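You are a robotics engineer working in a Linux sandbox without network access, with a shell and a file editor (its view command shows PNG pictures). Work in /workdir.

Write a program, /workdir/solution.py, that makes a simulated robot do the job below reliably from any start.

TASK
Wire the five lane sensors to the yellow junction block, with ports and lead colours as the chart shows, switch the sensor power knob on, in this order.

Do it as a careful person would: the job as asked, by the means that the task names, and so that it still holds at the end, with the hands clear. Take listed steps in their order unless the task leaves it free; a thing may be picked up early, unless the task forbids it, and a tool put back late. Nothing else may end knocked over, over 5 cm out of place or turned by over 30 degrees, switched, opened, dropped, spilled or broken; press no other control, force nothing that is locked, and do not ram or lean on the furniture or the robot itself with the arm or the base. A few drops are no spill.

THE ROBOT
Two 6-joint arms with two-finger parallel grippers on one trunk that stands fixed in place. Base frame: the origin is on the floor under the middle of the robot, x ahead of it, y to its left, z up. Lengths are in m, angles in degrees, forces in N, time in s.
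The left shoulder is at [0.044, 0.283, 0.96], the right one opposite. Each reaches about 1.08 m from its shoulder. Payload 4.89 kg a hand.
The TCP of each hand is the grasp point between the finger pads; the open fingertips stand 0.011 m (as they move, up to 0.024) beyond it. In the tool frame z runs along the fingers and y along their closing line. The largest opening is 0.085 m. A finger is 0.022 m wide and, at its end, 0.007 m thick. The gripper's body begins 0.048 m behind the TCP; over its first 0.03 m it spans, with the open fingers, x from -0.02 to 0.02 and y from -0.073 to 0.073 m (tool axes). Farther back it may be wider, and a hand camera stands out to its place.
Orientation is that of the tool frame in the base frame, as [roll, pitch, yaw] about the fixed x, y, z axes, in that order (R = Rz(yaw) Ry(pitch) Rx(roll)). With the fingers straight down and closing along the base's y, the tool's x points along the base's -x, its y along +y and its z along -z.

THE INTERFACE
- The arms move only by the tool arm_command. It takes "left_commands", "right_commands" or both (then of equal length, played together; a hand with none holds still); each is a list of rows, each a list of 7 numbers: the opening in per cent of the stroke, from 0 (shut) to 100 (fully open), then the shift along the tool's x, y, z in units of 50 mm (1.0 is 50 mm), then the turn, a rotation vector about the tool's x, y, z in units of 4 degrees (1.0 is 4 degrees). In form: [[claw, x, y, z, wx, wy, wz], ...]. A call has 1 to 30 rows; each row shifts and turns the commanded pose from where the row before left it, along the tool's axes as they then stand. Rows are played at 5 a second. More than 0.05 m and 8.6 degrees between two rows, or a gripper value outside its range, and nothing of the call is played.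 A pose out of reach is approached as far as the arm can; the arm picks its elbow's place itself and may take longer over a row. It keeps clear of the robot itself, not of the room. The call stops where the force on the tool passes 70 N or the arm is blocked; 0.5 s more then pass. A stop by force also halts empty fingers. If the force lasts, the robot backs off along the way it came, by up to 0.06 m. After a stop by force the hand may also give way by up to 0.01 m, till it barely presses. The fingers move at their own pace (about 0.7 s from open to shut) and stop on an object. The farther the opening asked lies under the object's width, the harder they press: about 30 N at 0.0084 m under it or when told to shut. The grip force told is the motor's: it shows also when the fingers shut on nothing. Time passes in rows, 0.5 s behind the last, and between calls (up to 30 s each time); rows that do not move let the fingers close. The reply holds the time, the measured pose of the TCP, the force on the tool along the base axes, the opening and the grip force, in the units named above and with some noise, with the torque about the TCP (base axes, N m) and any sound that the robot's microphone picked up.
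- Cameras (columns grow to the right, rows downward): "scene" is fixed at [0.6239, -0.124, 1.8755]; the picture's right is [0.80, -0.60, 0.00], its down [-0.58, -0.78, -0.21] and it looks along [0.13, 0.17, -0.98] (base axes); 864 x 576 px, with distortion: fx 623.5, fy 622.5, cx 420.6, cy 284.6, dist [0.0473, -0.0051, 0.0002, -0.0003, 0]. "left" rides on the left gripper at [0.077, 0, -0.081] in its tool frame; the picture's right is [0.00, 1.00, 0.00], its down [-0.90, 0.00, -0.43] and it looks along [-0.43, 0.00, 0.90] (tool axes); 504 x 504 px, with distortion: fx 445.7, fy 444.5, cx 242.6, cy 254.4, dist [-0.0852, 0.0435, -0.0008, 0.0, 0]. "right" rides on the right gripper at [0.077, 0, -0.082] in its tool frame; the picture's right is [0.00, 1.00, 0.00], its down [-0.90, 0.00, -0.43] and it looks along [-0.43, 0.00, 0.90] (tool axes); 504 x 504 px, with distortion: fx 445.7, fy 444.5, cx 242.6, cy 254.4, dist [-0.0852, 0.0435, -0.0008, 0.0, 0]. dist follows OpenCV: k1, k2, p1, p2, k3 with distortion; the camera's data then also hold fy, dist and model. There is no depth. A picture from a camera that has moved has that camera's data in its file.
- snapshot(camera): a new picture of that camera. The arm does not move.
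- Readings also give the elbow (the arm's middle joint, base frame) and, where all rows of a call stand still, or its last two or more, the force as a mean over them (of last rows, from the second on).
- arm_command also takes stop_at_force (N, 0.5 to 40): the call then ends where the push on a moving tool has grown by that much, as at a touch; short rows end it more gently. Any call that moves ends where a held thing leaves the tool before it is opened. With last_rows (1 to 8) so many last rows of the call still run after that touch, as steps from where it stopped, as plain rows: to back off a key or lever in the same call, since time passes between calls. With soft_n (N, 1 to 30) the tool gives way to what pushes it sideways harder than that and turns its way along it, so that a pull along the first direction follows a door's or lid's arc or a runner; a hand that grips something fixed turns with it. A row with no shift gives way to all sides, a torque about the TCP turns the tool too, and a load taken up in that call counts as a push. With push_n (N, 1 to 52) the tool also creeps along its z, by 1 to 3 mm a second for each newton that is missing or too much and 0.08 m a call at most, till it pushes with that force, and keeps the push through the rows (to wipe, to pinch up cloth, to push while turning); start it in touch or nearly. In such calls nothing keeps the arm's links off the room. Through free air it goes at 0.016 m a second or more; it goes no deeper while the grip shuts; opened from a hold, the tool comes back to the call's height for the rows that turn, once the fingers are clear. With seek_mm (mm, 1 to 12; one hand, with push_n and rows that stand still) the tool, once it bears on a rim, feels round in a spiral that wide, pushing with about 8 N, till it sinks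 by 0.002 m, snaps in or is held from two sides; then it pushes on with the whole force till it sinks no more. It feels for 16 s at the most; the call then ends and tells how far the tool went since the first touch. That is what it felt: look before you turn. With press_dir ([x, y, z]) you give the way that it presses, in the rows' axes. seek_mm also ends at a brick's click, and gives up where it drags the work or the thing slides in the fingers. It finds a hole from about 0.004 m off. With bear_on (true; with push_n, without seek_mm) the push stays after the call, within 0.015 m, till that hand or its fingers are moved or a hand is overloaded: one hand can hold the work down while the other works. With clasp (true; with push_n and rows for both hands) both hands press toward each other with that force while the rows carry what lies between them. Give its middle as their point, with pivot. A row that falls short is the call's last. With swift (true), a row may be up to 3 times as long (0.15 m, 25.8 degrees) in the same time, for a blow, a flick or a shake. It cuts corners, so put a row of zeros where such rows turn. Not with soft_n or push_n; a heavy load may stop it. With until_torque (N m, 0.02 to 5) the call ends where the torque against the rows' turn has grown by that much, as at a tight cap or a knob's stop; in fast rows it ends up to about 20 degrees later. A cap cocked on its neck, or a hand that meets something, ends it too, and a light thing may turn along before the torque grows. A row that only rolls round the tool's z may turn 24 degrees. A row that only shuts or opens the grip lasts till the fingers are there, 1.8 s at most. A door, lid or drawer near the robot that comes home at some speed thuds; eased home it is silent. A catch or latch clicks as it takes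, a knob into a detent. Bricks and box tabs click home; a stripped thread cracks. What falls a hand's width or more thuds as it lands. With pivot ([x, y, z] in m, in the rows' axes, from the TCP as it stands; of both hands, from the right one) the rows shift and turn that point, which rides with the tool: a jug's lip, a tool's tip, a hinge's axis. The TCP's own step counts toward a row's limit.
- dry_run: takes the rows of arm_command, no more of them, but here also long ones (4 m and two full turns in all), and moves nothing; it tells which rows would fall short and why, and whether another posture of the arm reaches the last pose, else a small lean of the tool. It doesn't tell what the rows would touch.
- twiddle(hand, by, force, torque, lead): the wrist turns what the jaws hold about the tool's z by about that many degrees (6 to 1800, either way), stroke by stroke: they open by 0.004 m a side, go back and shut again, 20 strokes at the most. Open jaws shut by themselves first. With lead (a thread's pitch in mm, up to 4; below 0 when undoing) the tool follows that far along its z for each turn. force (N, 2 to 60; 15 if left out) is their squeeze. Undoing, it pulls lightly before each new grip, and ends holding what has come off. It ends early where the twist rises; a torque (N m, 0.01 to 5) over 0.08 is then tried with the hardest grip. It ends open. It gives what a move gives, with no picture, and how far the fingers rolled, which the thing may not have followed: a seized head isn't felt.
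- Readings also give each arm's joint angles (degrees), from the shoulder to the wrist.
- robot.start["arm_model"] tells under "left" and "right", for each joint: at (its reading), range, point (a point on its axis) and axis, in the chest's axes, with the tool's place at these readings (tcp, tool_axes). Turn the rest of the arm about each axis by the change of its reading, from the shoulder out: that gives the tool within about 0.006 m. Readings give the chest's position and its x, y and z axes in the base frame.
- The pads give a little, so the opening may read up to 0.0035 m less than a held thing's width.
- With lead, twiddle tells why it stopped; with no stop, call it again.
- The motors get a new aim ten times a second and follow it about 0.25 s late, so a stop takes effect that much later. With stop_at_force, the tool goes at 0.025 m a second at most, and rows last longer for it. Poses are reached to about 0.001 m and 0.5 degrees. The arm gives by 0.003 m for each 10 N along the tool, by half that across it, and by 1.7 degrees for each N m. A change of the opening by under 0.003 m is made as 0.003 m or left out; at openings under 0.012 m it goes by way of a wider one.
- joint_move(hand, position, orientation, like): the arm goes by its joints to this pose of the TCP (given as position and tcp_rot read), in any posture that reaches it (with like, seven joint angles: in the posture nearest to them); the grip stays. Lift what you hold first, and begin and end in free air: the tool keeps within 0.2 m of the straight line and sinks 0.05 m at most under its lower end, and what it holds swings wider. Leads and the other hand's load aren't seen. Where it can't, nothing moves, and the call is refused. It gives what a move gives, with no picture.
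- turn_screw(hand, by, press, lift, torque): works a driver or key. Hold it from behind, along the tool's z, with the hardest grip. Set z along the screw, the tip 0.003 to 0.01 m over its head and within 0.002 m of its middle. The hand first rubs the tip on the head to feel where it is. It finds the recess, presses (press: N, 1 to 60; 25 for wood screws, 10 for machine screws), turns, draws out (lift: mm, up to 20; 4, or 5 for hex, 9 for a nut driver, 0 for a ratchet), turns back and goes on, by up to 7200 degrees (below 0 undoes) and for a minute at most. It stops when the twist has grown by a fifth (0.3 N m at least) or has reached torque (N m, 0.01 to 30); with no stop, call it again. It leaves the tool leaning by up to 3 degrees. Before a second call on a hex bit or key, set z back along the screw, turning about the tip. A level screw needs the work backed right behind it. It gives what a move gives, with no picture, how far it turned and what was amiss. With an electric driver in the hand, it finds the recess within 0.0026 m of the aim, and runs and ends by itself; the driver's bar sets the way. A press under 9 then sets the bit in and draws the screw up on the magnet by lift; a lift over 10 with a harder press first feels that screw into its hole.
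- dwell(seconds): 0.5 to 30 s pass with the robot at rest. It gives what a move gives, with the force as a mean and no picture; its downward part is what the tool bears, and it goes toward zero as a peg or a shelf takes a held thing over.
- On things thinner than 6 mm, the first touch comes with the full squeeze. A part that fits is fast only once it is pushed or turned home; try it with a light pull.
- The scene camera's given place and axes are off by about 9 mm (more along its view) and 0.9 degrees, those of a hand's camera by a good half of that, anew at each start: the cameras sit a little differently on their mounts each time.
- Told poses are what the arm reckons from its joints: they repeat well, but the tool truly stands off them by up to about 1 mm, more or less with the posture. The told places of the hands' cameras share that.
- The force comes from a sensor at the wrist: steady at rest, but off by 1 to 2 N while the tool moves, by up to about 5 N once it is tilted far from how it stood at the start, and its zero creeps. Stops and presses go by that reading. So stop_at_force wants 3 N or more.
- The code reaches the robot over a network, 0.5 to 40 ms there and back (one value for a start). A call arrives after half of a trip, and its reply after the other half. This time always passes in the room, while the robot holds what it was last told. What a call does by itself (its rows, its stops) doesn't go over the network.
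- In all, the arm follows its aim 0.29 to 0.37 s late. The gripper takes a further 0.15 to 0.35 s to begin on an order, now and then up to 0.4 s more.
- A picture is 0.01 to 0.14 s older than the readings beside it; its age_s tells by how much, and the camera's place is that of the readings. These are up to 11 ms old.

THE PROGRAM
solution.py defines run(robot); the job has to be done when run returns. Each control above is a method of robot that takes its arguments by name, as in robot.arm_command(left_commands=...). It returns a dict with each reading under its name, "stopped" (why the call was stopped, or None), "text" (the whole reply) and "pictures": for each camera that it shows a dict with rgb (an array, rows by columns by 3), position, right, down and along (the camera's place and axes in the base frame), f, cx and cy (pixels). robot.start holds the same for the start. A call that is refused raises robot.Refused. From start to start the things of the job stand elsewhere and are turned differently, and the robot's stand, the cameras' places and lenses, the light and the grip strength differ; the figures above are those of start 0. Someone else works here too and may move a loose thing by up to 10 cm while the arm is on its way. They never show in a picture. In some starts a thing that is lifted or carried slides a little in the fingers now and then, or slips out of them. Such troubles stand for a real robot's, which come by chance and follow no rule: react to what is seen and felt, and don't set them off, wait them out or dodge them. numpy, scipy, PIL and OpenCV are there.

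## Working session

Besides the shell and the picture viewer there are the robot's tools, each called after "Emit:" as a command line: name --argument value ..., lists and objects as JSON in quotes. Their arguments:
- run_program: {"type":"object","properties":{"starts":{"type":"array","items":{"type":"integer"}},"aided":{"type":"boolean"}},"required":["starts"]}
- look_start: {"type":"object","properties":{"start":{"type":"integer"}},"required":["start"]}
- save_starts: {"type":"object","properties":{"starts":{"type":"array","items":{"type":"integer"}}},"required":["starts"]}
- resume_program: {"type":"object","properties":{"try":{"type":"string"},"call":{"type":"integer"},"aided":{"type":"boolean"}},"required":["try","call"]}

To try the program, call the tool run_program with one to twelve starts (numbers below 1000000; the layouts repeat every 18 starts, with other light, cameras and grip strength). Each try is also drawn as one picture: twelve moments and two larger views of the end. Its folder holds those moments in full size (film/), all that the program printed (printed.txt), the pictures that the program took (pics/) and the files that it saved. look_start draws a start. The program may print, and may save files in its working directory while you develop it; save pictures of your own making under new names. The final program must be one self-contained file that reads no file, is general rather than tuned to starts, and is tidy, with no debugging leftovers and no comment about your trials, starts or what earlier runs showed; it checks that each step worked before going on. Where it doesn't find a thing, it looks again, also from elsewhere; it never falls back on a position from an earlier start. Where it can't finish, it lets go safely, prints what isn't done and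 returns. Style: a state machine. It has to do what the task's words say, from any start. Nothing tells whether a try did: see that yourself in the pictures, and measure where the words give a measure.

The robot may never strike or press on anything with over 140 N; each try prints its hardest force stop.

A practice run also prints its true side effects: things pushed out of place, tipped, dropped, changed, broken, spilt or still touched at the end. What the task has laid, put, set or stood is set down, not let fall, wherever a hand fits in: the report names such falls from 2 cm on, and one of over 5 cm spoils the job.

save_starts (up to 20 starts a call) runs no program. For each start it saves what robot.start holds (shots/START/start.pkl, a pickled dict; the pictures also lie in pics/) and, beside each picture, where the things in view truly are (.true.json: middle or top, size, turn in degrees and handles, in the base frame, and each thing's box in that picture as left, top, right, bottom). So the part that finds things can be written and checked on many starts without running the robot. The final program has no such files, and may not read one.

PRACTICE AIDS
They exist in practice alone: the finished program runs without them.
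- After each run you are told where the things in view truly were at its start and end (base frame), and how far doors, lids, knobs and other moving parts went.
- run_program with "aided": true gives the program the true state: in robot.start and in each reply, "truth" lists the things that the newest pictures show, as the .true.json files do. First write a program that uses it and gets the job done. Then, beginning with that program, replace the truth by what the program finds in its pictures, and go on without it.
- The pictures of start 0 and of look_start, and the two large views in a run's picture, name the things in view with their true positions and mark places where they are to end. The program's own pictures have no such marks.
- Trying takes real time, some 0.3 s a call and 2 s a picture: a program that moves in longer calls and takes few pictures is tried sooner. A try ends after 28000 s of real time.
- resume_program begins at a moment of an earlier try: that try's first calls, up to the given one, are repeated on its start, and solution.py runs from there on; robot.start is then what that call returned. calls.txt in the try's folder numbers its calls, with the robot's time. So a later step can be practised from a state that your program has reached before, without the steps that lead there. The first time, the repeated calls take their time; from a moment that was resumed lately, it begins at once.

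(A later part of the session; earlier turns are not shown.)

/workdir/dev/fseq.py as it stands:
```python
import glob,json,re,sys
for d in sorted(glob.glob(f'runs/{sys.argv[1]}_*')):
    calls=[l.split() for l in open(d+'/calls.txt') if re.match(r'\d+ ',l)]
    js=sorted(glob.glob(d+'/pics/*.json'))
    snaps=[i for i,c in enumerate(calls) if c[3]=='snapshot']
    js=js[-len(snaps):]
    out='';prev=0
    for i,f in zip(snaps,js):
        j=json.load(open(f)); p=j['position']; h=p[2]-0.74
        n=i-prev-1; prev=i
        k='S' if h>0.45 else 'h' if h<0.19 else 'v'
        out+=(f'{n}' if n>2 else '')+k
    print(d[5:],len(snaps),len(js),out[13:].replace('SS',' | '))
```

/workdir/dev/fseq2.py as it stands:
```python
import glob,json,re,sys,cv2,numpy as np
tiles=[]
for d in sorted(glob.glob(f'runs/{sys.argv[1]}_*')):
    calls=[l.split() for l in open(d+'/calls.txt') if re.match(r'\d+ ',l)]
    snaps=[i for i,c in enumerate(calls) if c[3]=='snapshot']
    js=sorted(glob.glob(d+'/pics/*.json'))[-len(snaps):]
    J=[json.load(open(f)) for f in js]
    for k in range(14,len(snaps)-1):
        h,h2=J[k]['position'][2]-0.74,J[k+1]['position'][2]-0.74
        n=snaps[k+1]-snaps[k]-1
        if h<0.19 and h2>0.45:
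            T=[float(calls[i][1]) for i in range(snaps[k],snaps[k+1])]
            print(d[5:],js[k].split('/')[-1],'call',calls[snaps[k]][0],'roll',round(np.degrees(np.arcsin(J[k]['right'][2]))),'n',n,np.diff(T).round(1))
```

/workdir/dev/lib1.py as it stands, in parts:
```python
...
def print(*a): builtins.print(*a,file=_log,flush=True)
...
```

Emit:
run_program --starts '[54018,72019,90056,108129,126022,144167,162024,180133,198062,216135,234028,252173]'

```text
start 54018: the program ran to its end; ended at 622 s after 295 calls; force stops 0; side effects: none; picture: runs/035_start54018/film.png
truly, at the start (base frame, m): yellow lead middle [0.608, 0.093, 0.743]; yellow plug middle [0.598, 0.436, 0.747], turned 7.0 degrees; yellow plug middle [0.618, -0.249, 0.747], turned 6.0 degrees; red lead middle [0.66, 0.127, 0.743]; red plug middle [0.649, 0.481, 0.747], turned 5.0 degrees; red plug middle [0.671, -0.227, 0.747], turned 4.0 degrees; blue lead middle [0.704, 0.1, 0.743]; blue plug middle [0.705, 0.442, 0.747], turned 10.0 degrees; blue plug middle [0.705, -0.242, 0.747], turned 3.0 degrees; green lead middle [0.743, 0.027, 0.743]; green plug middle [0.746, 0.381, 0.747], turned 172.0 degrees; green plug middle [0.742, -0.328, 0.747], turned 168.0 degrees; grey lead middle [0.833, 0.141, 0.743]; grey plug middle [0.822, 0.483, 0.747], turned 176.0 degrees; grey plug middle [0.845, -0.201, 0.747], turned 179.0 degrees; sensor power knob middle [0.918, -0.075, 0.829], turned to 0.0 degrees (shut 0.0, open 90.0)
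truly, at the end (base frame, m): yellow lead middle [0.774, 0.115, 0.768]; yellow plug middle [0.853, 0.35, 0.78], turned 42.0 degrees; yellow plug middle [0.853, -0.147, 0.78], turned -92.0 degrees; red lead middle [0.725, 0.196, 0.755]; red plug middle [0.853, 0.415, 0.78], turned -87.0 degrees; red plug middle [0.853, -0.051, 0.78], turned -96.0 degrees; blue lead middle [0.77, 0.057, 0.768]; blue plug middle [0.853, 0.22, 0.78], turned 11.0 degrees; blue plug middle [0.853, -0.194, 0.78], turned -88.0 degrees; green lead middle [0.755, 0.132, 0.754]; green plug middle [0.853, 0.155, 0.78], turned -44.0 degrees; green plug middle [0.853, -0.003, 0.78], turned -96.0 degrees; grey lead middle [0.808, 0.091, 0.757]; grey plug middle [0.853, 0.285, 0.78], turned 88.0 degrees; grey plug middle [0.853, 0.045, 0.78], turned -92.0 degrees; sensor power knob middle [0.918, -0.075, 0.829], turned to 90.0 degrees (shut 0.0, open 90.0)
truly, parts that move: sensor power knob turns from 0 (shut) to 90 (open) degrees: 0 at the start, 0 to 90 on the way, 90 at the end
All five sensors are wired and the power is on.

start 72019: the program ran to its end; ended at 726 s after 320 calls; force stops 0; side effects: none; picture: runs/035_start72019/film.png
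truly, at the start (base frame, m): yellow lead middle [0.678, 0.239, 0.744]; yellow plug middle [0.711, 0.578, 0.747], turned -2.0 degrees; yellow plug middle [0.629, -0.098, 0.747], turned 174.0 degrees; red lead middle [0.664, 0.03, 0.745]; red plug middle [0.653, 0.36, 0.747], turned -16.0 degrees; red plug middle [0.731, -0.306, 0.747], turned 177.0 degrees; blue lead middle [0.67, 0.112, 0.746]; blue plug middle [0.687, 0.445, 0.747], turned 19.0 degrees; blue plug middle [0.631, -0.227, 0.747], turned 176.0 degrees; green lead middle [0.738, 0.049, 0.743]; green plug middle [0.807, 0.395, 0.747], turned 160.0 degrees; green plug middle [0.68, -0.296, 0.747], turned 178.0 degrees; grey lead middle [0.845, 0.222, 0.743]; grey plug middle [0.862, 0.56, 0.747], turned -14.0 degrees; grey plug middle [0.843, -0.119, 0.747], turned 177.0 degrees; sensor power knob middle [0.918, -0.025, 0.829], turned to 0.0 degrees (shut 0.0, open 90.0)
truly, at the end (base frame, m): yellow lead middle [0.729, 0.158, 0.756]; yellow plug middle [0.853, 0.4, 0.78], turned -90.0 degrees; yellow plug middle [0.853, -0.097, 0.78], turned 92.0 degrees; red lead middle [0.717, 0.222, 0.754]; red plug middle [0.853, 0.465, 0.78], turned 95.0 degrees; red plug middle [0.853, -0.001, 0.78], turned 98.0 degrees; blue lead middle [0.754, 0.078, 0.762]; blue plug middle [0.853, 0.27, 0.78], turned -92.0 degrees; blue plug middle [0.853, -0.145, 0.78], turned -91.0 degrees; green lead middle [0.702, 0.063, 0.753]; green plug middle [0.853, 0.205, 0.78], turned -77.0 degrees; green plug middle [0.853, 0.047, 0.78], turned -92.0 degrees; grey lead middle [0.697, 0.237, 0.752]; grey plug middle [0.853, 0.335, 0.78], turned -87.0 degrees; grey plug middle [0.853, 0.095, 0.78], turned -93.0 degrees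; sensor power knob middle [0.918, -0.025, 0.829], turned to 90.0 degrees (shut 0.0, open 90.0)
truly, parts that move: sensor power knob turns from 0 (shut) to 90 (open) degrees: 0 at the start, 0 to 90 on the way, 90 at the end
All five sensors are wired and the power is on.

start 90056: the program ran to its end; ended at 652 s after 285 calls; force stops 0; side effects: none; picture: runs/035_start90056/film.png
truly, at the start (base frame, m): yellow lead middle [0.664, 0.226, 0.743]; yellow plug middle [0.698, 0.567, 0.747], turned 2.0 degrees; yellow plug middle [0.63, -0.115, 0.747], turned 0.0 degrees; red lead middle [0.76, 0.073, 0.744]; red plug middle [0.669, 0.407, 0.748], turned -153.0 degrees; red plug middle [0.797, -0.263, 0.747], turned -20.0 degrees; blue lead middle [0.673, 0.134, 0.743]; blue plug middle [0.71, 0.473, 0.747], turned 177.0 degrees; blue plug middle [0.638, -0.206, 0.747], turned -2.0 degrees; green lead middle [0.81, 0.112, 0.743]; green plug middle [0.745, 0.459, 0.747], turned 125.0 degrees; green plug middle [0.865, -0.237, 0.747], turned 95.0 degrees; grey lead middle [0.751, 0.082, 0.744]; grey plug middle [0.792, 0.421, 0.747], turned 174.0 degrees; grey plug middle [0.754, -0.259, 0.747], turned 6.0 degrees; sensor power knob middle [0.918, -0.025, 0.829], turned to 0.0 degrees (shut 0.0, open 90.0)
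truly, at the end (base frame, m): yellow lead middle [0.728, 0.155, 0.756]; yellow plug middle [0.853, 0.4, 0.78], turned -85.0 degrees; yellow plug middle [0.853, -0.097, 0.78], turned -93.0 degrees; red lead middle [0.735, 0.196, 0.755]; red plug middle [0.853, 0.465, 0.78], turned 81.0 degrees; red plug middle [0.853, -0.001, 0.78], turned 143.0 degrees; blue lead middle [0.707, 0.061, 0.753]; blue plug middle [0.853, 0.27, 0.78], turned -61.0 degrees; blue plug middle [0.853, -0.145, 0.78], turned -71.0 degrees; green lead middle [0.784, 0.104, 0.756]; green plug middle [0.853, 0.205, 0.779], turned -17.0 degrees; green plug middle [0.853, 0.047, 0.78], turned -88.0 degrees; grey lead middle [0.723, 0.137, 0.754]; grey plug middle [0.853, 0.335, 0.78], turned -86.0 degrees; grey plug middle [0.853, 0.095, 0.78], turned -91.0 degrees; sensor power knob middle [0.918, -0.025, 0.829], turned to 90.0 degrees (shut 0.0, open 90.0)
truly, parts that move: sensor power knob turns from 0 (shut) to 90 (open) degrees: 0 at the start, 0 to 90 on the way, 90 at the end
All five sensors are wired and the power is on.

start 108129: the program ran to its end; ended at 634 s after 300 calls; force stops 0; side effects: none; picture: runs/035_start108129/film.png
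truly, at the start (base frame, m): yellow lead middle [0.712, 0.154, 0.745]; yellow plug middle [0.708, 0.495, 0.747], turned 177.0 degrees; yellow plug middle [0.718, -0.186, 0.748], turned 1.0 degrees; red lead middle [0.641, -0.04, 0.744]; red plug middle [0.672, 0.313, 0.747], turned 175.0 degrees; red plug middle [0.612, -0.393, 0.747], turned -4.0 degrees; blue lead middle [0.67, -0.038, 0.743]; blue plug middle [0.602, 0.297, 0.747], turned 28.0 degrees; blue plug middle [0.739, -0.374, 0.747], turned 17.0 degrees; green lead middle [0.699, -0.037, 0.744]; green plug middle [0.755, 0.312, 0.747], turned 168.0 degrees; green plug middle [0.654, -0.384, 0.747], turned -179.0 degrees; grey lead middle [0.84, 0.005, 0.743]; grey plug middle [0.827, 0.348, 0.747], turned 176.0 degrees; grey plug middle [0.855, -0.337, 0.747], turned 179.0 degrees; sensor power knob middle [0.918, -0.125, 0.829], turned to 0.0 degrees (shut 0.0, open 90.0)
truly, at the end (base frame, m): yellow lead middle [0.725, 0.052, 0.758]; yellow plug middle [0.853, 0.3, 0.78], turned 87.0 degrees; yellow plug middle [0.853, -0.197, 0.78], turned 83.0 degrees; red lead middle [0.717, 0.122, 0.754]; red plug middle [0.853, 0.365, 0.78], turned -79.0 degrees; red plug middle [0.853, -0.101, 0.78], turned -90.0 degrees; blue lead middle [0.707, -0.042, 0.755]; blue plug middle [0.853, 0.17, 0.78], turned -66.0 degrees; blue plug middle [0.853, -0.245, 0.78], turned -86.0 degrees; green lead middle [0.765, -0.062, 0.753]; green plug middle [0.853, 0.105, 0.78], turned 81.0 degrees; green plug middle [0.853, -0.053, 0.78], turned -92.0 degrees; grey lead middle [0.734, 0.043, 0.754]; grey plug middle [0.853, 0.235, 0.78], turned 77.0 degrees; grey plug middle [0.853, -0.005, 0.78], turned -92.0 degrees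; sensor power knob middle [0.918, -0.125, 0.829], turned to 90.0 degrees (shut 0.0, open 90.0)
truly, parts that move: sensor power knob turns from 0 (shut) to 90 (open) degrees: 0 at the start, 0 to 90 on the way, 90 at the end
All five sensors are wired and the power is on.

start 126022: the program ran to its end; ended at 630 s after 293 calls; force stops 0; side effects: none; picture: runs/035_start126022/film.png
truly, at the start (base frame, m): yellow lead middle [0.603, 0.247, 0.743]; yellow plug middle [0.609, 0.59, 0.747], turned 5.0 degrees; yellow plug middle [0.597, -0.095, 0.747], turned 4.0 degrees; red lead middle [0.633, 0.167, 0.743]; red plug middle [0.654, 0.521, 0.747], turned 0.0 degrees; red plug middle [0.613, -0.187, 0.747], turned -1.0 degrees; blue lead middle [0.696, 0.228, 0.743]; blue plug middle [0.711, 0.57, 0.747], turned 10.0 degrees; blue plug middle [0.683, -0.114, 0.747], turned 1.0 degrees; green lead middle [0.807, 0.108, 0.743]; green plug middle [0.801, 0.462, 0.747], turned 2.0 degrees; green plug middle [0.813, -0.246, 0.747], turned -179.0 degrees; grey lead middle [0.785, 0.255, 0.744]; grey plug middle [0.761, 0.595, 0.747], turned 5.0 degrees; grey plug middle [0.851, -0.076, 0.747], turned -155.0 degrees; sensor power knob middle [0.918, 0.025, 0.829], turned to 0.0 degrees (shut 0.0, open 90.0)
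truly, at the end (base frame, m): yellow lead middle [0.725, 0.202, 0.759]; yellow plug middle [0.853, 0.45, 0.78], turned 74.0 degrees; yellow plug middle [0.853, -0.047, 0.78], turned -88.0 degrees; red lead middle [0.711, 0.272, 0.756]; red plug middle [0.853, 0.515, 0.78], turned -90.0 degrees; red plug middle [0.853, 0.049, 0.78], turned 103.0 degrees; blue lead middle [0.708, 0.099, 0.754]; blue plug middle [0.853, 0.32, 0.78], turned 66.0 degrees; blue plug middle [0.853, -0.095, 0.78], turned -90.0 degrees; green lead middle [0.771, 0.161, 0.754]; green plug middle [0.853, 0.255, 0.78], turned 62.0 degrees; green plug middle [0.853, 0.097, 0.78], turned -91.0 degrees; grey lead middle [0.693, 0.262, 0.753]; grey plug middle [0.853, 0.385, 0.78], turned -36.0 degrees; grey plug middle [0.853, 0.145, 0.78], turned -91.0 degrees; sensor power knob middle [0.918, 0.025, 0.829], turned to 90.0 degrees (shut 0.0, open 90.0)
truly, parts that move: sensor power knob turns from 0 (shut) to 90 (open) degrees: 0 at the start, 0 to 90 on the way, 90 at the end
All five sensors are wired and the power is on.

start 144167: the program ran to its end; ended at 682 s after 299 calls; force stops 0; side effects: none; picture: runs/035_start144167/film.png
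truly, at the start (base frame, m): yellow lead middle [0.615, -0.084, 0.745]; yellow plug middle [0.614, 0.258, 0.747], turned -8.0 degrees; yellow plug middle [0.615, -0.426, 0.747], turned 177.0 degrees; red lead middle [0.699, 0.136, 0.743]; red plug middle [0.675, 0.49, 0.747], turned 7.0 degrees; red plug middle [0.724, -0.217, 0.747], turned 7.0 degrees; blue lead middle [0.615, 0.0, 0.743]; blue plug middle [0.648, 0.336, 0.747], turned -6.0 degrees; blue plug middle [0.654, -0.338, 0.747], turned 17.0 degrees; green lead middle [0.802, -0.056, 0.743]; green plug middle [0.742, 0.294, 0.747], turned 180.0 degrees; green plug middle [0.869, -0.403, 0.747], turned -170.0 degrees; grey lead middle [0.822, 0.11, 0.743]; grey plug middle [0.796, 0.452, 0.747], turned 177.0 degrees; grey plug middle [0.862, -0.229, 0.747], turned 178.0 degrees; sensor power knob middle [0.918, -0.125, 0.829], turned to 0.0 degrees (shut 0.0, open 90.0)
truly, at the end (base frame, m): yellow lead middle [0.727, 0.053, 0.762]; yellow plug middle [0.853, 0.3, 0.78], turned -82.0 degrees; yellow plug middle [0.853, -0.197, 0.78], turned -89.0 degrees; red lead middle [0.721, 0.145, 0.753]; red plug middle [0.853, 0.365, 0.781], turned -107.0 degrees; red plug middle [0.853, -0.101, 0.78], turned 108.0 degrees; blue lead middle [0.707, -0.029, 0.756]; blue plug middle [0.853, 0.17, 0.78], turned 109.0 degrees; blue plug middle [0.853, -0.245, 0.78], turned 76.0 degrees; green lead middle [0.685, 0.03, 0.753]; green plug middle [0.853, 0.105, 0.78], turned 71.0 degrees; green plug middle [0.853, -0.053, 0.78], turned 127.0 degrees; grey lead middle [0.698, 0.063, 0.753]; grey plug middle [0.853, 0.235, 0.78], turned -114.0 degrees; grey plug middle [0.853, -0.005, 0.78], turned 95.0 degrees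; sensor power knob middle [0.918, -0.125, 0.829], turned to 90.0 degrees (shut 0.0, open 90.0)
truly, parts that move: sensor power knob turns from 0 (shut) to 90 (open) degrees: 0 at the start, 0 to 90 on the way, 90 at the end
All five sensors are wired and the power is on.

start 162024: the program ran to its end; ended at 602 s after 276 calls; force stops 0; side effects: none; picture: runs/035_start162024/film.png
truly, at the start (base frame, m): yellow lead middle [0.731, 0.003, 0.743]; yellow plug middle [0.763, 0.342, 0.747], turned -13.0 degrees; yellow plug middle [0.733, -0.34, 0.747], turned 10.0 degrees; red lead middle [0.616, 0.003, 0.743]; red plug middle [0.605, 0.357, 0.747], turned 5.0 degrees; red plug middle [0.628, -0.352, 0.747], turned 4.0 degrees; blue lead middle [0.706, 0.112, 0.743]; blue plug middle [0.714, 0.454, 0.747], turned 7.0 degrees; blue plug middle [0.701, -0.231, 0.747], turned 4.0 degrees; green lead middle [0.829, 0.129, 0.743]; green plug middle [0.838, 0.484, 0.747], turned 171.0 degrees; green plug middle [0.823, -0.225, 0.747], turned 167.0 degrees; grey lead middle [0.784, 0.152, 0.743]; grey plug middle [0.782, 0.494, 0.747], turned 176.0 degrees; grey plug middle [0.787, -0.191, 0.747], turned 177.0 degrees; sensor power knob middle [0.918, -0.075, 0.829], turned to 0.0 degrees (shut 0.0, open 90.0)
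truly, at the end (base frame, m): yellow lead middle [0.73, 0.098, 0.754]; yellow plug middle [0.853, 0.35, 0.78], turned -83.0 degrees; yellow plug middle [0.853, -0.147, 0.78], turned -82.0 degrees; red lead middle [0.708, 0.181, 0.754]; red plug middle [0.853, 0.415, 0.78], turned -89.0 degrees; red plug middle [0.853, -0.051, 0.78], turned -97.0 degrees; blue lead middle [0.709, 0.02, 0.753]; blue plug middle [0.853, 0.22, 0.78], turned 79.0 degrees; blue plug middle [0.852, -0.195, 0.78], turned -96.0 degrees; green lead middle [0.692, 0.122, 0.754]; green plug middle [0.853, 0.155, 0.78], turned 80.0 degrees; green plug middle [0.853, -0.003, 0.78], turned -93.0 degrees; grey lead middle [0.772, 0.128, 0.75]; grey plug middle [0.853, 0.285, 0.78], turned 85.0 degrees; grey plug middle [0.853, 0.045, 0.78], turned -95.0 degrees; sensor power knob middle [0.918, -0.075, 0.829], turned to 90.0 degrees (shut 0.0, open 90.0)
truly, parts that move: sensor power knob turns from 0 (shut) to 90 (open) degrees: 0 at the start, 0 to 90 on the way, 90 at the end
All five sensors are wired and the power is on.

start 180133: the program ran to its end; ended at 631 s after 295 calls; force stops 0; side effects: none; picture: runs/035_start180133/film.png
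truly, at the start (base frame, m): yellow lead middle [0.651, -0.063, 0.743]; yellow plug middle [0.64, 0.279, 0.747], turned 51.0 degrees; yellow plug middle [0.676, -0.404, 0.747], turned 5.0 degrees; red lead middle [0.756, 0.115, 0.744]; red plug middle [0.705, 0.466, 0.747], turned 16.0 degrees; red plug middle [0.832, -0.229, 0.748], turned -137.0 degrees; blue lead middle [0.708, 0.032, 0.743]; blue plug middle [0.708, 0.371, 0.747], turned 76.0 degrees; blue plug middle [0.762, -0.303, 0.747], turned 35.0 degrees; green lead middle [0.816, 0.008, 0.743]; green plug middle [0.816, 0.363, 0.747], turned 170.0 degrees; green plug middle [0.818, -0.346, 0.747], turned 171.0 degrees; grey lead middle [0.779, -0.028, 0.743]; grey plug middle [0.779, 0.314, 0.747], turned 174.0 degrees; grey plug middle [0.785, -0.37, 0.747], turned 168.0 degrees; sensor power knob middle [0.918, -0.125, 0.829], turned to 0.0 degrees (shut 0.0, open 90.0)
truly, at the end (base frame, m): yellow lead middle [0.729, 0.048, 0.759]; yellow plug middle [0.853, 0.3, 0.78], turned -80.0 degrees; yellow plug middle [0.853, -0.197, 0.78], turned 108.0 degrees; red lead middle [0.746, 0.157, 0.757]; red plug middle [0.853, 0.365, 0.78], turned 91.0 degrees; red plug middle [0.853, -0.101, 0.78], turned -89.0 degrees; blue lead middle [0.71, -0.023, 0.753]; blue plug middle [0.853, 0.17, 0.78], turned -89.0 degrees; blue plug middle [0.853, -0.245, 0.78], turned -91.0 degrees; green lead middle [0.735, 0.116, 0.755]; green plug middle [0.853, 0.105, 0.78], turned 87.0 degrees; green plug middle [0.853, -0.053, 0.78], turned -91.0 degrees; grey lead middle [0.754, 0.051, 0.752]; grey plug middle [0.853, 0.235, 0.78], turned 63.0 degrees; grey plug middle [0.853, -0.005, 0.78], turned 144.0 degrees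; sensor power knob middle [0.918, -0.125, 0.829], turned to 90.0 degrees (shut 0.0, open 90.0)
truly, parts that move: sensor power knob turns from 0 (shut) to 90 (open) degrees: 0 at the start, 0 to 90 on the way, 90 at the end
All five sensors are wired and the power is on.

start 198062: the program ran to its end; ended at 621 s after 293 calls; force stops 0; side effects: none; picture: runs/035_start198062/film.png
truly, at the start (base frame, m): yellow lead middle [0.611, 0.015, 0.743]; yellow plug middle [0.625, 0.357, 0.747], turned 3.0 degrees; yellow plug middle [0.597, -0.328, 0.747], turned 2.0 degrees; red lead middle [0.72, -0.079, 0.744]; red plug middle [0.67, 0.261, 0.748], turned 2.0 degrees; red plug middle [0.774, -0.421, 0.748], turned 6.0 degrees; blue lead middle [0.804, 0.095, 0.743]; blue plug middle [0.8, 0.429, 0.748], turned 39.0 degrees; blue plug middle [0.816, -0.243, 0.748], turned 37.0 degrees; green lead middle [0.715, -0.014, 0.743]; green plug middle [0.748, 0.338, 0.747], turned 166.0 degrees; green plug middle [0.681, -0.367, 0.747], turned 120.0 degrees; grey lead middle [0.79, -0.012, 0.744]; grey plug middle [0.817, 0.329, 0.748], turned 168.0 degrees; grey plug middle [0.79, -0.355, 0.748], turned 1.0 degrees; sensor power knob middle [0.918, -0.175, 0.829], turned to 0.0 degrees (shut 0.0, open 90.0)
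truly, at the end (base frame, m): yellow lead middle [0.728, 0.004, 0.758]; yellow plug middle [0.852, 0.25, 0.78], turned -73.0 degrees; yellow plug middle [0.853, -0.247, 0.78], turned -96.0 degrees; red lead middle [0.714, 0.061, 0.756]; red plug middle [0.852, 0.315, 0.78], turned 87.0 degrees; red plug middle [0.853, -0.151, 0.78], turned 95.0 degrees; blue lead middle [0.753, -0.036, 0.753]; blue plug middle [0.853, 0.12, 0.78], turned -46.0 degrees; blue plug middle [0.853, -0.295, 0.78], turned -95.0 degrees; green lead middle [0.696, 0.034, 0.754]; green plug middle [0.853, 0.055, 0.78], turned -75.0 degrees; green plug middle [0.853, -0.103, 0.78], turned 105.0 degrees; grey lead middle [0.719, 0.065, 0.754]; grey plug middle [0.853, 0.185, 0.78], turned 88.0 degrees; grey plug middle [0.853, -0.055, 0.78], turned -96.0 degrees; sensor power knob middle [0.918, -0.175, 0.829], turned to 90.0 degrees (shut 0.0, open 90.0)
truly, parts that move: sensor power knob turns from 0 (shut) to 90 (open) degrees: 0 at the start, 0 to 90 on the way, 90 at the end
All five sensors are wired and the power is on.

start 216135: the program ran to its end; ended at 631 s after 285 calls; force stops 0; side effects: none; picture: runs/035_start216135/film.png
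truly, at the start (base frame, m): yellow lead middle [0.725, -0.122, 0.744]; yellow plug middle [0.711, 0.214, 0.748], turned 10.0 degrees; yellow plug middle [0.674, -0.459, 0.747], turned 162.0 degrees; red lead middle [0.611, -0.004, 0.743]; red plug middle [0.618, 0.351, 0.747], turned 2.0 degrees; red plug middle [0.604, -0.358, 0.747], turned 1.0 degrees; blue lead middle [0.677, 0.034, 0.743]; blue plug middle [0.66, 0.376, 0.747], turned 13.0 degrees; blue plug middle [0.699, -0.307, 0.752], turned 112.0 degrees; green lead middle [0.798, -0.081, 0.744]; green plug middle [0.748, 0.255, 0.747], turned -9.0 degrees; green plug middle [0.847, -0.423, 0.747], turned -172.0 degrees; grey lead middle [0.807, -0.018, 0.743]; grey plug middle [0.812, 0.31, 0.747], turned 43.0 degrees; grey plug middle [0.801, -0.336, 0.747], turned -156.0 degrees; sensor power knob middle [0.918, -0.175, 0.829], turned to 0.0 degrees (shut 0.0, open 90.0)
truly, at the end (base frame, m): yellow lead middle [0.776, -0.012, 0.752]; yellow plug middle [0.853, 0.249, 0.78], turned -81.0 degrees; yellow plug middle [0.853, -0.247, 0.78], turned -85.0 degrees; red lead middle [0.711, 0.075, 0.754]; red plug middle [0.853, 0.315, 0.78], turned 23.0 degrees; red plug middle [0.853, -0.151, 0.78], turned 84.0 degrees; blue lead middle [0.717, -0.057, 0.753]; blue plug middle [0.853, 0.12, 0.78], turned 88.0 degrees; blue plug middle [0.853, -0.295, 0.78], turned 93.0 degrees; green lead middle [0.765, 0.026, 0.754]; green plug middle [0.853, 0.055, 0.779], turned -80.0 degrees; green plug middle [0.853, -0.103, 0.78], turned -91.0 degrees; grey lead middle [0.767, 0.099, 0.756]; grey plug middle [0.853, 0.185, 0.78], turned 91.0 degrees; grey plug middle [0.853, -0.055, 0.779], turned -105.0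 degrees; sensor power knob middle [0.918, -0.175, 0.829], turned to 90.0 degrees (shut 0.0, open 90.0)
truly, parts that move: sensor power knob turns from 0 (shut) to 90 (open) degrees: 0 at the start, 0 to 90 on the way, 90 at the end
All five sensors are wired and the power is on.

start 234028: the program ran to its end; ended at 605 s after 280 calls; force stops 0; side effects: none; picture: runs/035_start234028/film.png
truly, at the start (base frame, m): yellow lead middle [0.623, 0.09, 0.743]; yellow plug middle [0.637, 0.432, 0.747], turned 3.0 degrees; yellow plug middle [0.609, -0.252, 0.747], turned 2.0 degrees; red lead middle [0.714, 0.246, 0.743]; red plug middle [0.761, 0.598, 0.747], turned -4.0 degrees; red plug middle [0.668, -0.105, 0.747], turned -5.0 degrees; blue lead middle [0.833, 0.235, 0.744]; blue plug middle [0.85, 0.575, 0.747], turned 175.0 degrees; blue plug middle [0.809, -0.106, 0.748], turned -12.0 degrees; green lead middle [0.684, 0.137, 0.743]; green plug middle [0.726, 0.489, 0.747], turned 165.0 degrees; green plug middle [0.644, -0.215, 0.747], turned 159.0 degrees; grey lead middle [0.808, 0.093, 0.743]; grey plug middle [0.772, 0.432, 0.747], turned 170.0 degrees; grey plug middle [0.851, -0.247, 0.747], turned -178.0 degrees; sensor power knob middle [0.918, -0.025, 0.829], turned to 0.0 degrees (shut 0.0, open 90.0)
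truly, at the end (base frame, m): yellow lead middle [0.727, 0.15, 0.758]; yellow plug middle [0.853, 0.4, 0.779], turned -72.0 degrees; yellow plug middle [0.853, -0.097, 0.78], turned 11.0 degrees; red lead middle [0.724, 0.237, 0.752]; red plug middle [0.853, 0.465, 0.78], turned -86.0 degrees; red plug middle [0.853, -0.001, 0.78], turned 77.0 degrees; blue lead middle [0.733, 0.096, 0.753]; blue plug middle [0.853, 0.27, 0.779], turned -62.0 degrees; blue plug middle [0.853, -0.145, 0.781], turned -24.0 degrees; green lead middle [0.679, 0.111, 0.755]; green plug middle [0.853, 0.205, 0.779], turned -69.0 degrees; green plug middle [0.853, 0.047, 0.78], turned -79.0 degrees; grey lead middle [0.706, 0.157, 0.753]; grey plug middle [0.853, 0.335, 0.78], turned -88.0 degrees; grey plug middle [0.853, 0.095, 0.78], turned -90.0 degrees; sensor power knob middle [0.918, -0.025, 0.829], turned to 90.0 degrees (shut 0.0, open 90.0)
truly, parts that move: sensor power knob turns from 0 (shut) to 90 (open) degrees: 0 at the start, 0 to 90 on the way, 90 at the end
All five sensors are wired and the power is on.

start 252173: the program ran to its end; ended at 618 s after 290 calls; force stops 0; side effects: none; picture: runs/035_start252173/film.png
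truly, at the start (base frame, m): yellow lead middle [0.618, -0.008, 0.743]; yellow plug middle [0.627, 0.335, 0.747], turned 2.0 degrees; yellow plug middle [0.608, -0.351, 0.747], turned 8.0 degrees; red lead middle [0.745, 0.134, 0.743]; red plug middle [0.77, 0.488, 0.747], turned -1.0 degrees; red plug middle [0.721, -0.219, 0.747], turned -1.0 degrees; blue lead middle [0.69, 0.108, 0.743]; blue plug middle [0.698, 0.45, 0.747], turned 4.0 degrees; blue plug middle [0.684, -0.235, 0.747], turned 10.0 degrees; green lead middle [0.654, -0.05, 0.743]; green plug middle [0.641, 0.303, 0.747], turned 179.0 degrees; green plug middle [0.648, -0.404, 0.747], turned -2.0 degrees; grey lead middle [0.765, -0.039, 0.743]; grey plug middle [0.795, 0.302, 0.747], turned 169.0 degrees; grey plug middle [0.737, -0.38, 0.747], turned 171.0 degrees; sensor power knob middle [0.918, -0.125, 0.829], turned to 0.0 degrees (shut 0.0, open 90.0)
truly, at the end (base frame, m): yellow lead middle [0.731, 0.043, 0.759]; yellow plug middle [0.853, 0.3, 0.78], turned 70.0 degrees; yellow plug middle [0.853, -0.197, 0.78], turned -89.0 degrees; red lead middle [0.725, 0.114, 0.752]; red plug middle [0.853, 0.365, 0.78], turned -77.0 degrees; red plug middle [0.853, -0.101, 0.78], turned 67.0 degrees; blue lead middle [0.711, -0.024, 0.754]; blue plug middle [0.853, 0.17, 0.78], turned -88.0 degrees; blue plug middle [0.853, -0.245, 0.78], turned -88.0 degrees; green lead middle [0.678, 0.011, 0.753]; green plug middle [0.853, 0.105, 0.78], turned -41.0 degrees; green plug middle [0.853, -0.053, 0.78], turned -95.0 degrees; grey lead middle [0.697, 0.071, 0.753]; grey plug middle [0.853, 0.235, 0.78], turned 88.0 degrees; grey plug middle [0.853, -0.005, 0.78], turned -94.0 degrees; sensor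 power knob middle [0.918, -0.125, 0.829], turned to 90.0 degrees (shut 0.0, open 90.0)
truly, parts that move: sensor power knob turns from 0 (shut) to 90 (open) degrees: 0 at the start, 0 to 90 on the way, 90 at the end
All five sensors are wired and the power is on.
```

Emit:
run_program --starts '[270246,288031,306212,324249,342034,360215]'

```text
start 270246: the program ran to its end; ended at 605 s after 281 calls; force stops 0; side effects: none; picture: runs/036_start270246/film.png
truly, at the start (base frame, m): yellow lead middle [0.616, 0.165, 0.743]; yellow plug middle [0.616, 0.507, 0.747], turned 6.0 degrees; yellow plug middle [0.617, -0.178, 0.747], turned 5.0 degrees; red lead middle [0.655, 0.096, 0.743]; red plug middle [0.671, 0.45, 0.747], turned 1.0 degrees; red plug middle [0.641, -0.258, 0.747], turned 0.0 degrees; blue lead middle [0.711, 0.168, 0.743]; blue plug middle [0.71, 0.511, 0.747], turned 12.0 degrees; blue plug middle [0.714, -0.174, 0.747], turned 3.0 degrees; green lead middle [0.744, 0.15, 0.743]; green plug middle [0.745, 0.504, 0.747], turned 173.0 degrees; green plug middle [0.745, -0.204, 0.747], turned 169.0 degrees; grey lead middle [0.815, 0.092, 0.743]; grey plug middle [0.797, 0.434, 0.747], turned 177.0 degrees; grey plug middle [0.835, -0.25, 0.747], turned 180.0 degrees; sensor power knob middle [0.918, -0.025, 0.829], turned to 0.0 degrees (shut 0.0, open 90.0)
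truly, at the end (base frame, m): yellow lead middle [0.728, 0.151, 0.758]; yellow plug middle [0.853, 0.4, 0.78], turned -80.0 degrees; yellow plug middle [0.853, -0.097, 0.78], turned -86.0 degrees; red lead middle [0.71, 0.222, 0.753]; red plug middle [0.853, 0.465, 0.78], turned -86.0 degrees; red plug middle [0.852, -0.001, 0.78], turned 103.0 degrees; blue lead middle [0.711, 0.043, 0.754]; blue plug middle [0.853, 0.27, 0.78], turned -14.0 degrees; blue plug middle [0.853, -0.145, 0.78], turned -86.0 degrees; green lead middle [0.791, 0.066, 0.757]; green plug middle [0.853, 0.205, 0.78], turned 39.0 degrees; green plug middle [0.853, 0.047, 0.78], turned -90.0 degrees; grey lead middle [0.727, 0.152, 0.756]; grey plug middle [0.853, 0.335, 0.78], turned 35.0 degrees; grey plug middle [0.853, 0.095, 0.78], turned -90.0 degrees; sensor power knob middle [0.918, -0.025, 0.829], turned to 90.0 degrees (shut 0.0, open 90.0)
truly, parts that move: sensor power knob turns from 0 (shut) to 90 (open) degrees: 0 at the start, 0 to 90 on the way, 90 at the end
All five sensors are wired and the power is on.

start 288031: the program ran to its end; ended at 650 s after 295 calls; force stops 0; side effects: none; picture: runs/036_start288031/film.png
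truly, at the start (base frame, m): yellow lead middle [0.617, 0.122, 0.743]; yellow plug middle [0.623, 0.465, 0.747], turned 4.0 degrees; yellow plug middle [0.611, -0.22, 0.747], turned 3.0 degrees; red lead middle [0.674, 0.06, 0.743]; red plug middle [0.669, 0.415, 0.747], turned 5.0 degrees; red plug middle [0.681, -0.294, 0.747], turned 4.0 degrees; blue lead middle [0.736, 0.24, 0.743]; blue plug middle [0.798, 0.575, 0.747], turned 173.0 degrees; blue plug middle [0.693, -0.099, 0.747], turned -10.0 degrees; green lead middle [0.794, 0.191, 0.744]; green plug middle [0.745, 0.536, 0.747], turned 176.0 degrees; green plug middle [0.842, -0.157, 0.747], turned 8.0 degrees; grey lead middle [0.796, 0.145, 0.746]; grey plug middle [0.822, 0.487, 0.747], turned 179.0 degrees; grey plug middle [0.781, -0.198, 0.747], turned -3.0 degrees; sensor power knob middle [0.918, -0.025, 0.829], turned to 0.0 degrees (shut 0.0, open 90.0)
truly, at the end (base frame, m): yellow lead middle [0.731, 0.149, 0.757]; yellow plug middle [0.853, 0.4, 0.78], turned -82.0 degrees; yellow plug middle [0.853, -0.097, 0.78], turned 97.0 degrees; red lead middle [0.71, 0.24, 0.755]; red plug middle [0.853, 0.465, 0.78], turned -91.0 degrees; red plug middle [0.853, -0.001, 0.78], turned -90.0 degrees; blue lead middle [0.715, 0.083, 0.753]; blue plug middle [0.853, 0.27, 0.78], turned -87.0 degrees; blue plug middle [0.853, -0.145, 0.78], turned 104.0 degrees; green lead middle [0.83, 0.139, 0.759]; green plug middle [0.853, 0.205, 0.78], turned -91.0 degrees; green plug middle [0.853, 0.047, 0.78], turned -90.0 degrees; grey lead middle [0.769, 0.264, 0.759]; grey plug middle [0.853, 0.335, 0.78], turned -90.0 degrees; grey plug middle [0.853, 0.095, 0.78], turned 89.0 degrees; sensor power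 knob middle [0.918, -0.025, 0.829], turned to 90.0 degrees (shut 0.0, open 90.0)
truly, parts that move: sensor power knob turns from 0 (shut) to 90 (open) degrees: 0 at the start, 0 to 90 on the way, 90 at the end
All five sensors are wired and the power is on.

start 306212: the simulator could not run this start; take another

start 324249: the program ran to its end; ended at 594 s after 280 calls; force stops 0; side effects: none; picture: runs/036_start324249/film.png
truly, at the start (base frame, m): yellow lead middle [0.613, 0.039, 0.743]; yellow plug middle [0.627, 0.381, 0.747], turned 3.0 degrees; yellow plug middle [0.599, -0.303, 0.747], turned 2.0 degrees; red lead middle [0.666, 0.068, 0.743]; red plug middle [0.661, 0.422, 0.747], turned 4.0 degrees; red plug middle [0.673, -0.287, 0.747], turned 4.0 degrees; blue lead middle [0.776, 0.079, 0.744]; blue plug middle [0.792, 0.419, 0.747], turned -3.0 degrees; blue plug middle [0.759, -0.259, 0.747], turned -178.0 degrees; green lead middle [0.785, -0.081, 0.743]; green plug middle [0.749, 0.267, 0.747], turned -179.0 degrees; green plug middle [0.823, -0.431, 0.747], turned 7.0 degrees; grey lead middle [0.799, -0.01, 0.743]; grey plug middle [0.823, 0.327, 0.747], turned 160.0 degrees; grey plug middle [0.767, -0.346, 0.747], turned 175.0 degrees; sensor power knob middle [0.918, -0.175, 0.829], turned to 0.0 degrees (shut 0.0, open 90.0)
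truly, at the end (base frame, m): yellow lead middle [0.731, -0.001, 0.757]; yellow plug middle [0.853, 0.25, 0.78], turned 44.0 degrees; yellow plug middle [0.853, -0.247, 0.78], turned -76.0 degrees; red lead middle [0.711, 0.079, 0.753]; red plug middle [0.853, 0.315, 0.78], turned 84.0 degrees; red plug middle [0.853, -0.151, 0.78], turned 90.0 degrees; blue lead middle [0.73, -0.047, 0.755]; blue plug middle [0.853, 0.12, 0.78], turned -90.0 degrees; blue plug middle [0.853, -0.295, 0.78], turned -97.0 degrees; green lead middle [0.789, -0.042, 0.756]; green plug middle [0.853, 0.055, 0.78], turned 74.0 degrees; green plug middle [0.853, -0.103, 0.78], turned -90.0 degrees; grey lead middle [0.79, -0.012, 0.762]; grey plug middle [0.853, 0.185, 0.78], turned -86.0 degrees; grey plug middle [0.853, -0.055, 0.78], turned -93.0 degrees; sensor power knob middle [0.918, -0.175, 0.829], turned to 90.0 degrees (shut 0.0, open 90.0)
truly, parts that move: sensor power knob turns from 0 (shut) to 90 (open) degrees: 0 at the start, 0 to 90 on the way, 90 at the end
All five sensors are wired and the power is on.

start 342034: the program ran to its end; ended at 623 s after 288 calls; force stops 0; side effects: none; picture: runs/036_start342034/film.png
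truly, at the start (base frame, m): yellow lead middle [0.616, 0.122, 0.743]; yellow plug middle [0.616, 0.465, 0.747], turned 5.0 degrees; yellow plug middle [0.617, -0.22, 0.747], turned 4.0 degrees; red lead middle [0.656, 0.103, 0.743]; red plug middle [0.648, 0.458, 0.747], turned 5.0 degrees; red plug middle [0.665, -0.251, 0.747], turned 4.0 degrees; blue lead middle [0.688, -0.005, 0.743]; blue plug middle [0.689, 0.338, 0.747], turned 11.0 degrees; blue plug middle [0.689, -0.347, 0.747], turned 4.0 degrees; green lead middle [0.807, 0.032, 0.743]; green plug middle [0.818, 0.387, 0.747], turned 171.0 degrees; green plug middle [0.798, -0.322, 0.747], turned 167.0 degrees; grey lead middle [0.752, -0.007, 0.743]; grey plug middle [0.78, 0.335, 0.747], turned 170.0 degrees; grey plug middle [0.726, -0.348, 0.747], turned 172.0 degrees; sensor power knob middle [0.918, -0.075, 0.829], turned to 0.0 degrees (shut 0.0, open 90.0)
truly, at the end (base frame, m): yellow lead middle [0.726, 0.1, 0.758]; yellow plug middle [0.853, 0.35, 0.78], turned -86.0 degrees; yellow plug middle [0.853, -0.147, 0.78], turned -89.0 degrees; red lead middle [0.71, 0.177, 0.755]; red plug middle [0.853, 0.415, 0.78], turned -87.0 degrees; red plug middle [0.853, -0.051, 0.78], turned -94.0 degrees; blue lead middle [0.716, -0.004, 0.752]; blue plug middle [0.853, 0.22, 0.78], turned 77.0 degrees; blue plug middle [0.853, -0.195, 0.78], turned -94.0 degrees; green lead middle [0.767, 0.116, 0.758]; green plug middle [0.853, 0.155, 0.78], turned -26.0 degrees; green plug middle [0.853, -0.003, 0.78], turned -94.0 degrees; grey lead middle [0.718, 0.089, 0.753]; grey plug middle [0.853, 0.285, 0.78], turned -61.0 degrees; grey plug middle [0.853, 0.045, 0.78], turned -94.0 degrees; sensor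 power knob middle [0.918, -0.075, 0.829], turned to 90.0 degrees (shut 0.0, open 90.0)
truly, parts that move: sensor power knob turns from 0 (shut) to 90 (open) degrees: 0 at the start, 0 to 90 on the way, 90 at the end
All five sensors are wired and the power is on.

start 360215: the program ran to its end; ended at 698 s after 316 calls; force stops 0; side effects: none; picture: runs/036_start360215/film.png
truly, at the start (base frame, m): yellow lead middle [0.744, 0.003, 0.744]; yellow plug middle [0.831, 0.325, 0.747], turned -33.0 degrees; yellow plug middle [0.701, -0.333, 0.747], turned 16.0 degrees; red lead middle [0.641, 0.055, 0.743]; red plug middle [0.646, 0.41, 0.747], turned 3.0 degrees; red plug middle [0.637, -0.299, 0.747], turned 2.0 degrees; blue lead middle [0.822, 0.222, 0.743]; blue plug middle [0.808, 0.564, 0.747], turned -178.0 degrees; blue plug middle [0.842, -0.119, 0.747], turned 5.0 degrees; green lead middle [0.793, 0.145, 0.743]; green plug middle [0.748, 0.493, 0.747], turned -178.0 degrees; green plug middle [0.841, -0.204, 0.747], turned -178.0 degrees; grey lead middle [0.787, 0.134, 0.744]; grey plug middle [0.798, 0.476, 0.747], turned -2.0 degrees; grey plug middle [0.779, -0.208, 0.747], turned 176.0 degrees; sensor power knob middle [0.918, -0.075, 0.829], turned to 0.0 degrees (shut 0.0, open 90.0)
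truly, at the end (base frame, m): yellow lead middle [0.733, 0.09, 0.756]; yellow plug middle [0.853, 0.35, 0.78], turned 89.0 degrees; yellow plug middle [0.853, -0.147, 0.781], turned -19.0 degrees; red lead middle [0.712, 0.176, 0.754]; red plug middle [0.853, 0.415, 0.779], turned 53.0 degrees; red plug middle [0.853, -0.051, 0.78], turned -110.0 degrees; blue lead middle [0.787, 0.067, 0.759]; blue plug middle [0.853, 0.22, 0.78], turned 85.0 degrees; blue plug middle [0.853, -0.195, 0.78], turned 90.0 degrees; green lead middle [0.792, 0.088, 0.752]; green plug middle [0.853, 0.155, 0.78], turned -74.0 degrees; green plug middle [0.852, -0.003, 0.78], turned -11.0 degrees; grey lead middle [0.769, 0.11, 0.75]; grey plug middle [0.853, 0.285, 0.78], turned 85.0 degrees; grey plug middle [0.853, 0.045, 0.78], turned -94.0 degrees; sensor power knob middle [0.918, -0.075, 0.829], turned to 90.0 degrees (shut 0.0, open 90.0)
truly, parts that move: sensor power knob turns from 0 (shut) to 90 (open) degrees: 0 at the start, 0 to 90 on the way, 90 at the end
All five sensors are wired and the power is on.
```

```bash
cd /workdir; md5sum solution.py; for n in 035 036; do python dev/fseq.py $n | cut -c1-250; python dev/fseq2.py $n | cut -c1-170; done
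```

```text
ce83d1d7c7d40392507c7f06d8888cd8  solution.py
035_start108129 82 82 Svh14v | vh15v | vh16v | vh14v | vh14v | vhhh13v | vh15v | vh14v | vhh8 | vh13v | vhh12vvvvvvvvvvvv7v
035_start126022 77 77 Sv10 | vh14v | vh14v | vh13v | vh15v | vh15v | vh14v | vh14v | vh14v | vh14v | vh13vvvvvvvvvvvv8v
035_start144167 79 79 Sv9 | vh14v | vh14v | vh16v | vh15v | vh13v | vh14v | vh15v | vhhh14v | vh13v | vh15vvvvvvvvvvvv8v
035_start162024 74 74 Svh15v | vh14v | vh14v | vh14v | vh14v | vh14v | vh13v | vh12v | vh14v | vh14vvvvvvvvvvvv7v
035_start180133 80 80 Svh16v | vh14v | vh14v | v10 | vh13v | vh14v | vhhh14v | vh13v | vh13v | vhh13v | vh13vvvvvvvvvvvv7v
035_start198062 78 78 Svh14v | vh14v | vh13v | vhh15v | vh15v | vh14v | v9 | vh14v | vh14v | vh13v | vh13vvvvvvvvvvvv8v
035_start216135 76 76 Svh14v | vh14v | vh15v | vh14v | vh15v | vh14v | vh13v | vh14v | vh14v | vhhh15vvvvvvvvvvvv8v
035_start234028 76 76 Svh16v | vh14v | vh13v | vh15v | vhhh14v | vh13v | vh13v | vh13v | vh14v | vh13vvvvvvvvvvvv7v
035_start252173 77 77 Sv9 | vh14v | vh15v | vh15v | vh13v | vh14v | vh14v | vh13v | vh14v | vh13v | vh14vvvvvvvvvvvv7v
035_start54018 78 78 Sv9 | vh14v | vh14v | vh14v | vh16v | vh14v | vh14v | vh13v | vh14v | vh13v | vh16vvvvvvvvvvvvv7v
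035_start72019 86 86 Sv9 | v9 | vh14v | vh14v | vh16v | vhhh14v | vh16v | vhhh13v | vh14v | vh14v | vhhh15v | vh14vvvvvvvvvvvv7v
035_start90056 77 77 Svh14v | vh15v | vh15v | vh14v | vhh14v | vh13v | vhhh14v | vh14v | vh14v | vh14vvvvvvvvvvvv7v
035_start108129 256_right.json call 216 roll -8 n 8 [1.8 2.4 1.2 2.9 2.6 1.8 1.3 3.6]
036_start270246 74 74 Svh14v | vh15v | vh17v | vh14v | vh14v | vh14v | vh14v | vh14v | vh13v | vh13vvvvvvvvvvvv8v
036_start288031 79 79 Sv9 | vh14v | vh14v | vh14v | vh15v | vh14v | vh14v | vh13v | vh14v | vhhh13v | vh14vvvvvvvvvvvv8v
036_start324249 74 74 Svh14v | vh14v | vh15v | vh14v | vh14v | vh14v | vh14v | vh14v | vh15v | vh13vvvvvvvvvvvv8v
036_start342034 78 78 Svh15v | vhh14v | vh16v | vh13v | vh14v | vhh15v | vh13v | vhhh14v | vh14v | vh14vvvvvvvvvvvv7v
036_start360215 83 83 Sv9 | v9 | vh14v | vh16v | vh14v | vh15v | v9 | vh14v | vh14v | vh12v | vh13v | vh14v | vh13vvvvvvvvvvvv7v
```

Emit:
run_program --starts '[412358]'

```text
start 412358: the program ran to its end; ended at 964 s after 414 calls; force stops 0; side effects: none; picture: runs/037_start412358/film.png
truly, at the start (base frame, m): yellow lead middle [0.614, 0.046, 0.743]; yellow plug middle [0.604, 0.388, 0.747], turned 7.0 degrees; yellow plug middle [0.623, -0.296, 0.747], turned 6.0 degrees; red lead middle [0.786, 0.252, 0.743]; red plug middle [0.756, 0.605, 0.748], turned 171.0 degrees; red plug middle [0.841, -0.097, 0.748], turned 13.0 degrees; blue lead middle [0.661, 0.16, 0.743]; blue plug middle [0.679, 0.502, 0.747], turned 9.0 degrees; blue plug middle [0.645, -0.182, 0.747], turned 0.0 degrees; green lead middle [0.763, 0.038, 0.743]; green plug middle [0.845, 0.371, 0.748], turned -44.0 degrees; green plug middle [0.736, -0.314, 0.748], turned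 52.0 degrees; grey lead middle [0.813, 0.151, 0.743]; grey plug middle [0.811, 0.493, 0.748], turned 26.0 degrees; grey plug middle [0.78, -0.189, 0.748], turned 171.0 degrees; sensor power knob middle [0.918, -0.025, 0.829], turned to 0.0 degrees (shut 0.0, open 90.0)
truly, at the end (base frame, m): yellow lead middle [0.729, 0.155, 0.76]; yellow plug middle [0.853, 0.4, 0.779], turned 76.0 degrees; yellow plug middle [0.853, -0.097, 0.78], turned -98.0 degrees; red lead middle [0.71, 0.226, 0.753]; red plug middle [0.853, 0.465, 0.78], turned -89.0 degrees; red plug middle [0.853, -0.001, 0.78], turned -87.0 degrees; blue lead middle [0.716, 0.063, 0.754]; blue plug middle [0.853, 0.27, 0.78], turned 77.0 degrees; blue plug middle [0.853, -0.144, 0.78], turned -112.0 degrees; green lead middle [0.68, 0.147, 0.754]; green plug middle [0.853, 0.205, 0.78], turned 74.0 degrees; green plug middle [0.853, 0.047, 0.779], turned -97.0 degrees; grey lead middle [0.725, 0.147, 0.761]; grey plug middle [0.853, 0.335, 0.78], turned -47.0 degrees; grey plug middle [0.853, 0.095, 0.781], turned 84.0 degrees; sensor power knob middle [0.918, -0.025, 0.829], turned to 90.0 degrees (shut 0.0, open 90.0)
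truly, parts that move: sensor power knob turns from 0 (shut) to 90 (open) degrees: 0 at the start, 0 to 90 on the way, 90 at the end
All five sensors are wired and the power is on.
```

```bash
cd /workdir; python -c "print(412358%18)"; python dev/fseq.py 037 | cut -c1-200; python dev/fseq2.py 037; sed -n 208,230p runs/035_start108129/calls.txt | tr '\n' ';'; echo; ls runs/035_start108129/film | tail -5; ls runs/035_start108129/pics | grep '^25[0-9]\|^26[0-9]' | grep png | tr '\n' ' '
python - <<'EOF'
import glob,cv2,numpy as np
tiles=[]
for d in sorted(glob.glob('/workdir/runs/03[567]_*')):
    try: im=cv2.imread(d+'/film.png'); t=im[400:600,960:1280][30:185,10:310]
    except Exception: continue
    t=cv2.resize(t,None,fx=1.35,fy=1.35,interpolation=cv2.INTER_CUBIC)
    cv2.putText(t,d.split('start')[-1],(4,16),0,0.55,(0,0,0),2); tiles.append(t)
while len(tiles)%3: tiles.append(np.zeros_like(tiles[0]))
cv2.imwrite('/workdir/dev/v.png',np.vstack([np.hstack(tiles[i:i+3]) for i in range(0,len(tiles),3)])); print(len(tiles))
EOF
```

```text
14
037_start412358 104 104 Sv10 | v10 | vhhh14v | vv9 | v8 | v8 | vh14v | vh13v | vv10 | vv9 | vh14v | vh14v | vh14v | vh13v | vh15v | vh13v | vh26 | vh18vvvvvvvvvvvv7v
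037_start412358 376_right.json call 329 roll 0 n 26 [ 1.6  2.5  1.3  1.9  6.7  6.7  6.7  1.3  3.1  2.1 17.6  2.1  1.5  7.7
  0.9  1.1  1.3  1.   3.5  7.2  6.7  5.3  2.5  1.7  1.9  4.7]
208 457.5 s arm_command;209 457.5 s snapshot;210 457.7 s snapshot;211 462.6 s arm_command;212 462.6 s snapshot;213 466.4 s arm_command;214 466.4 s snapshot;215 470.6 s arm_command;216 470.7 s snapshot;217 472.5 s arm_command;218 474.9 s arm_command;219 476.1 s arm_command;220 479.0 s arm_command;221 481.6 s arm_command;222 483.4 s arm_command;223 484.7 s arm_command;224 488.3 s arm_command;225 488.3 s snapshot;226 488.5 s snapshot;227 493.9 s arm_command;228 493.9 s snapshot;229 497.1 s arm_command;230 497.1 s snapshot;
07_238s.png
08_301s.png
09_419s.png
10_521s.png
11_634s.png
251_right.png 254_right.png 256_right.png 265_left.png 266_right.png 269_right.png 18
```

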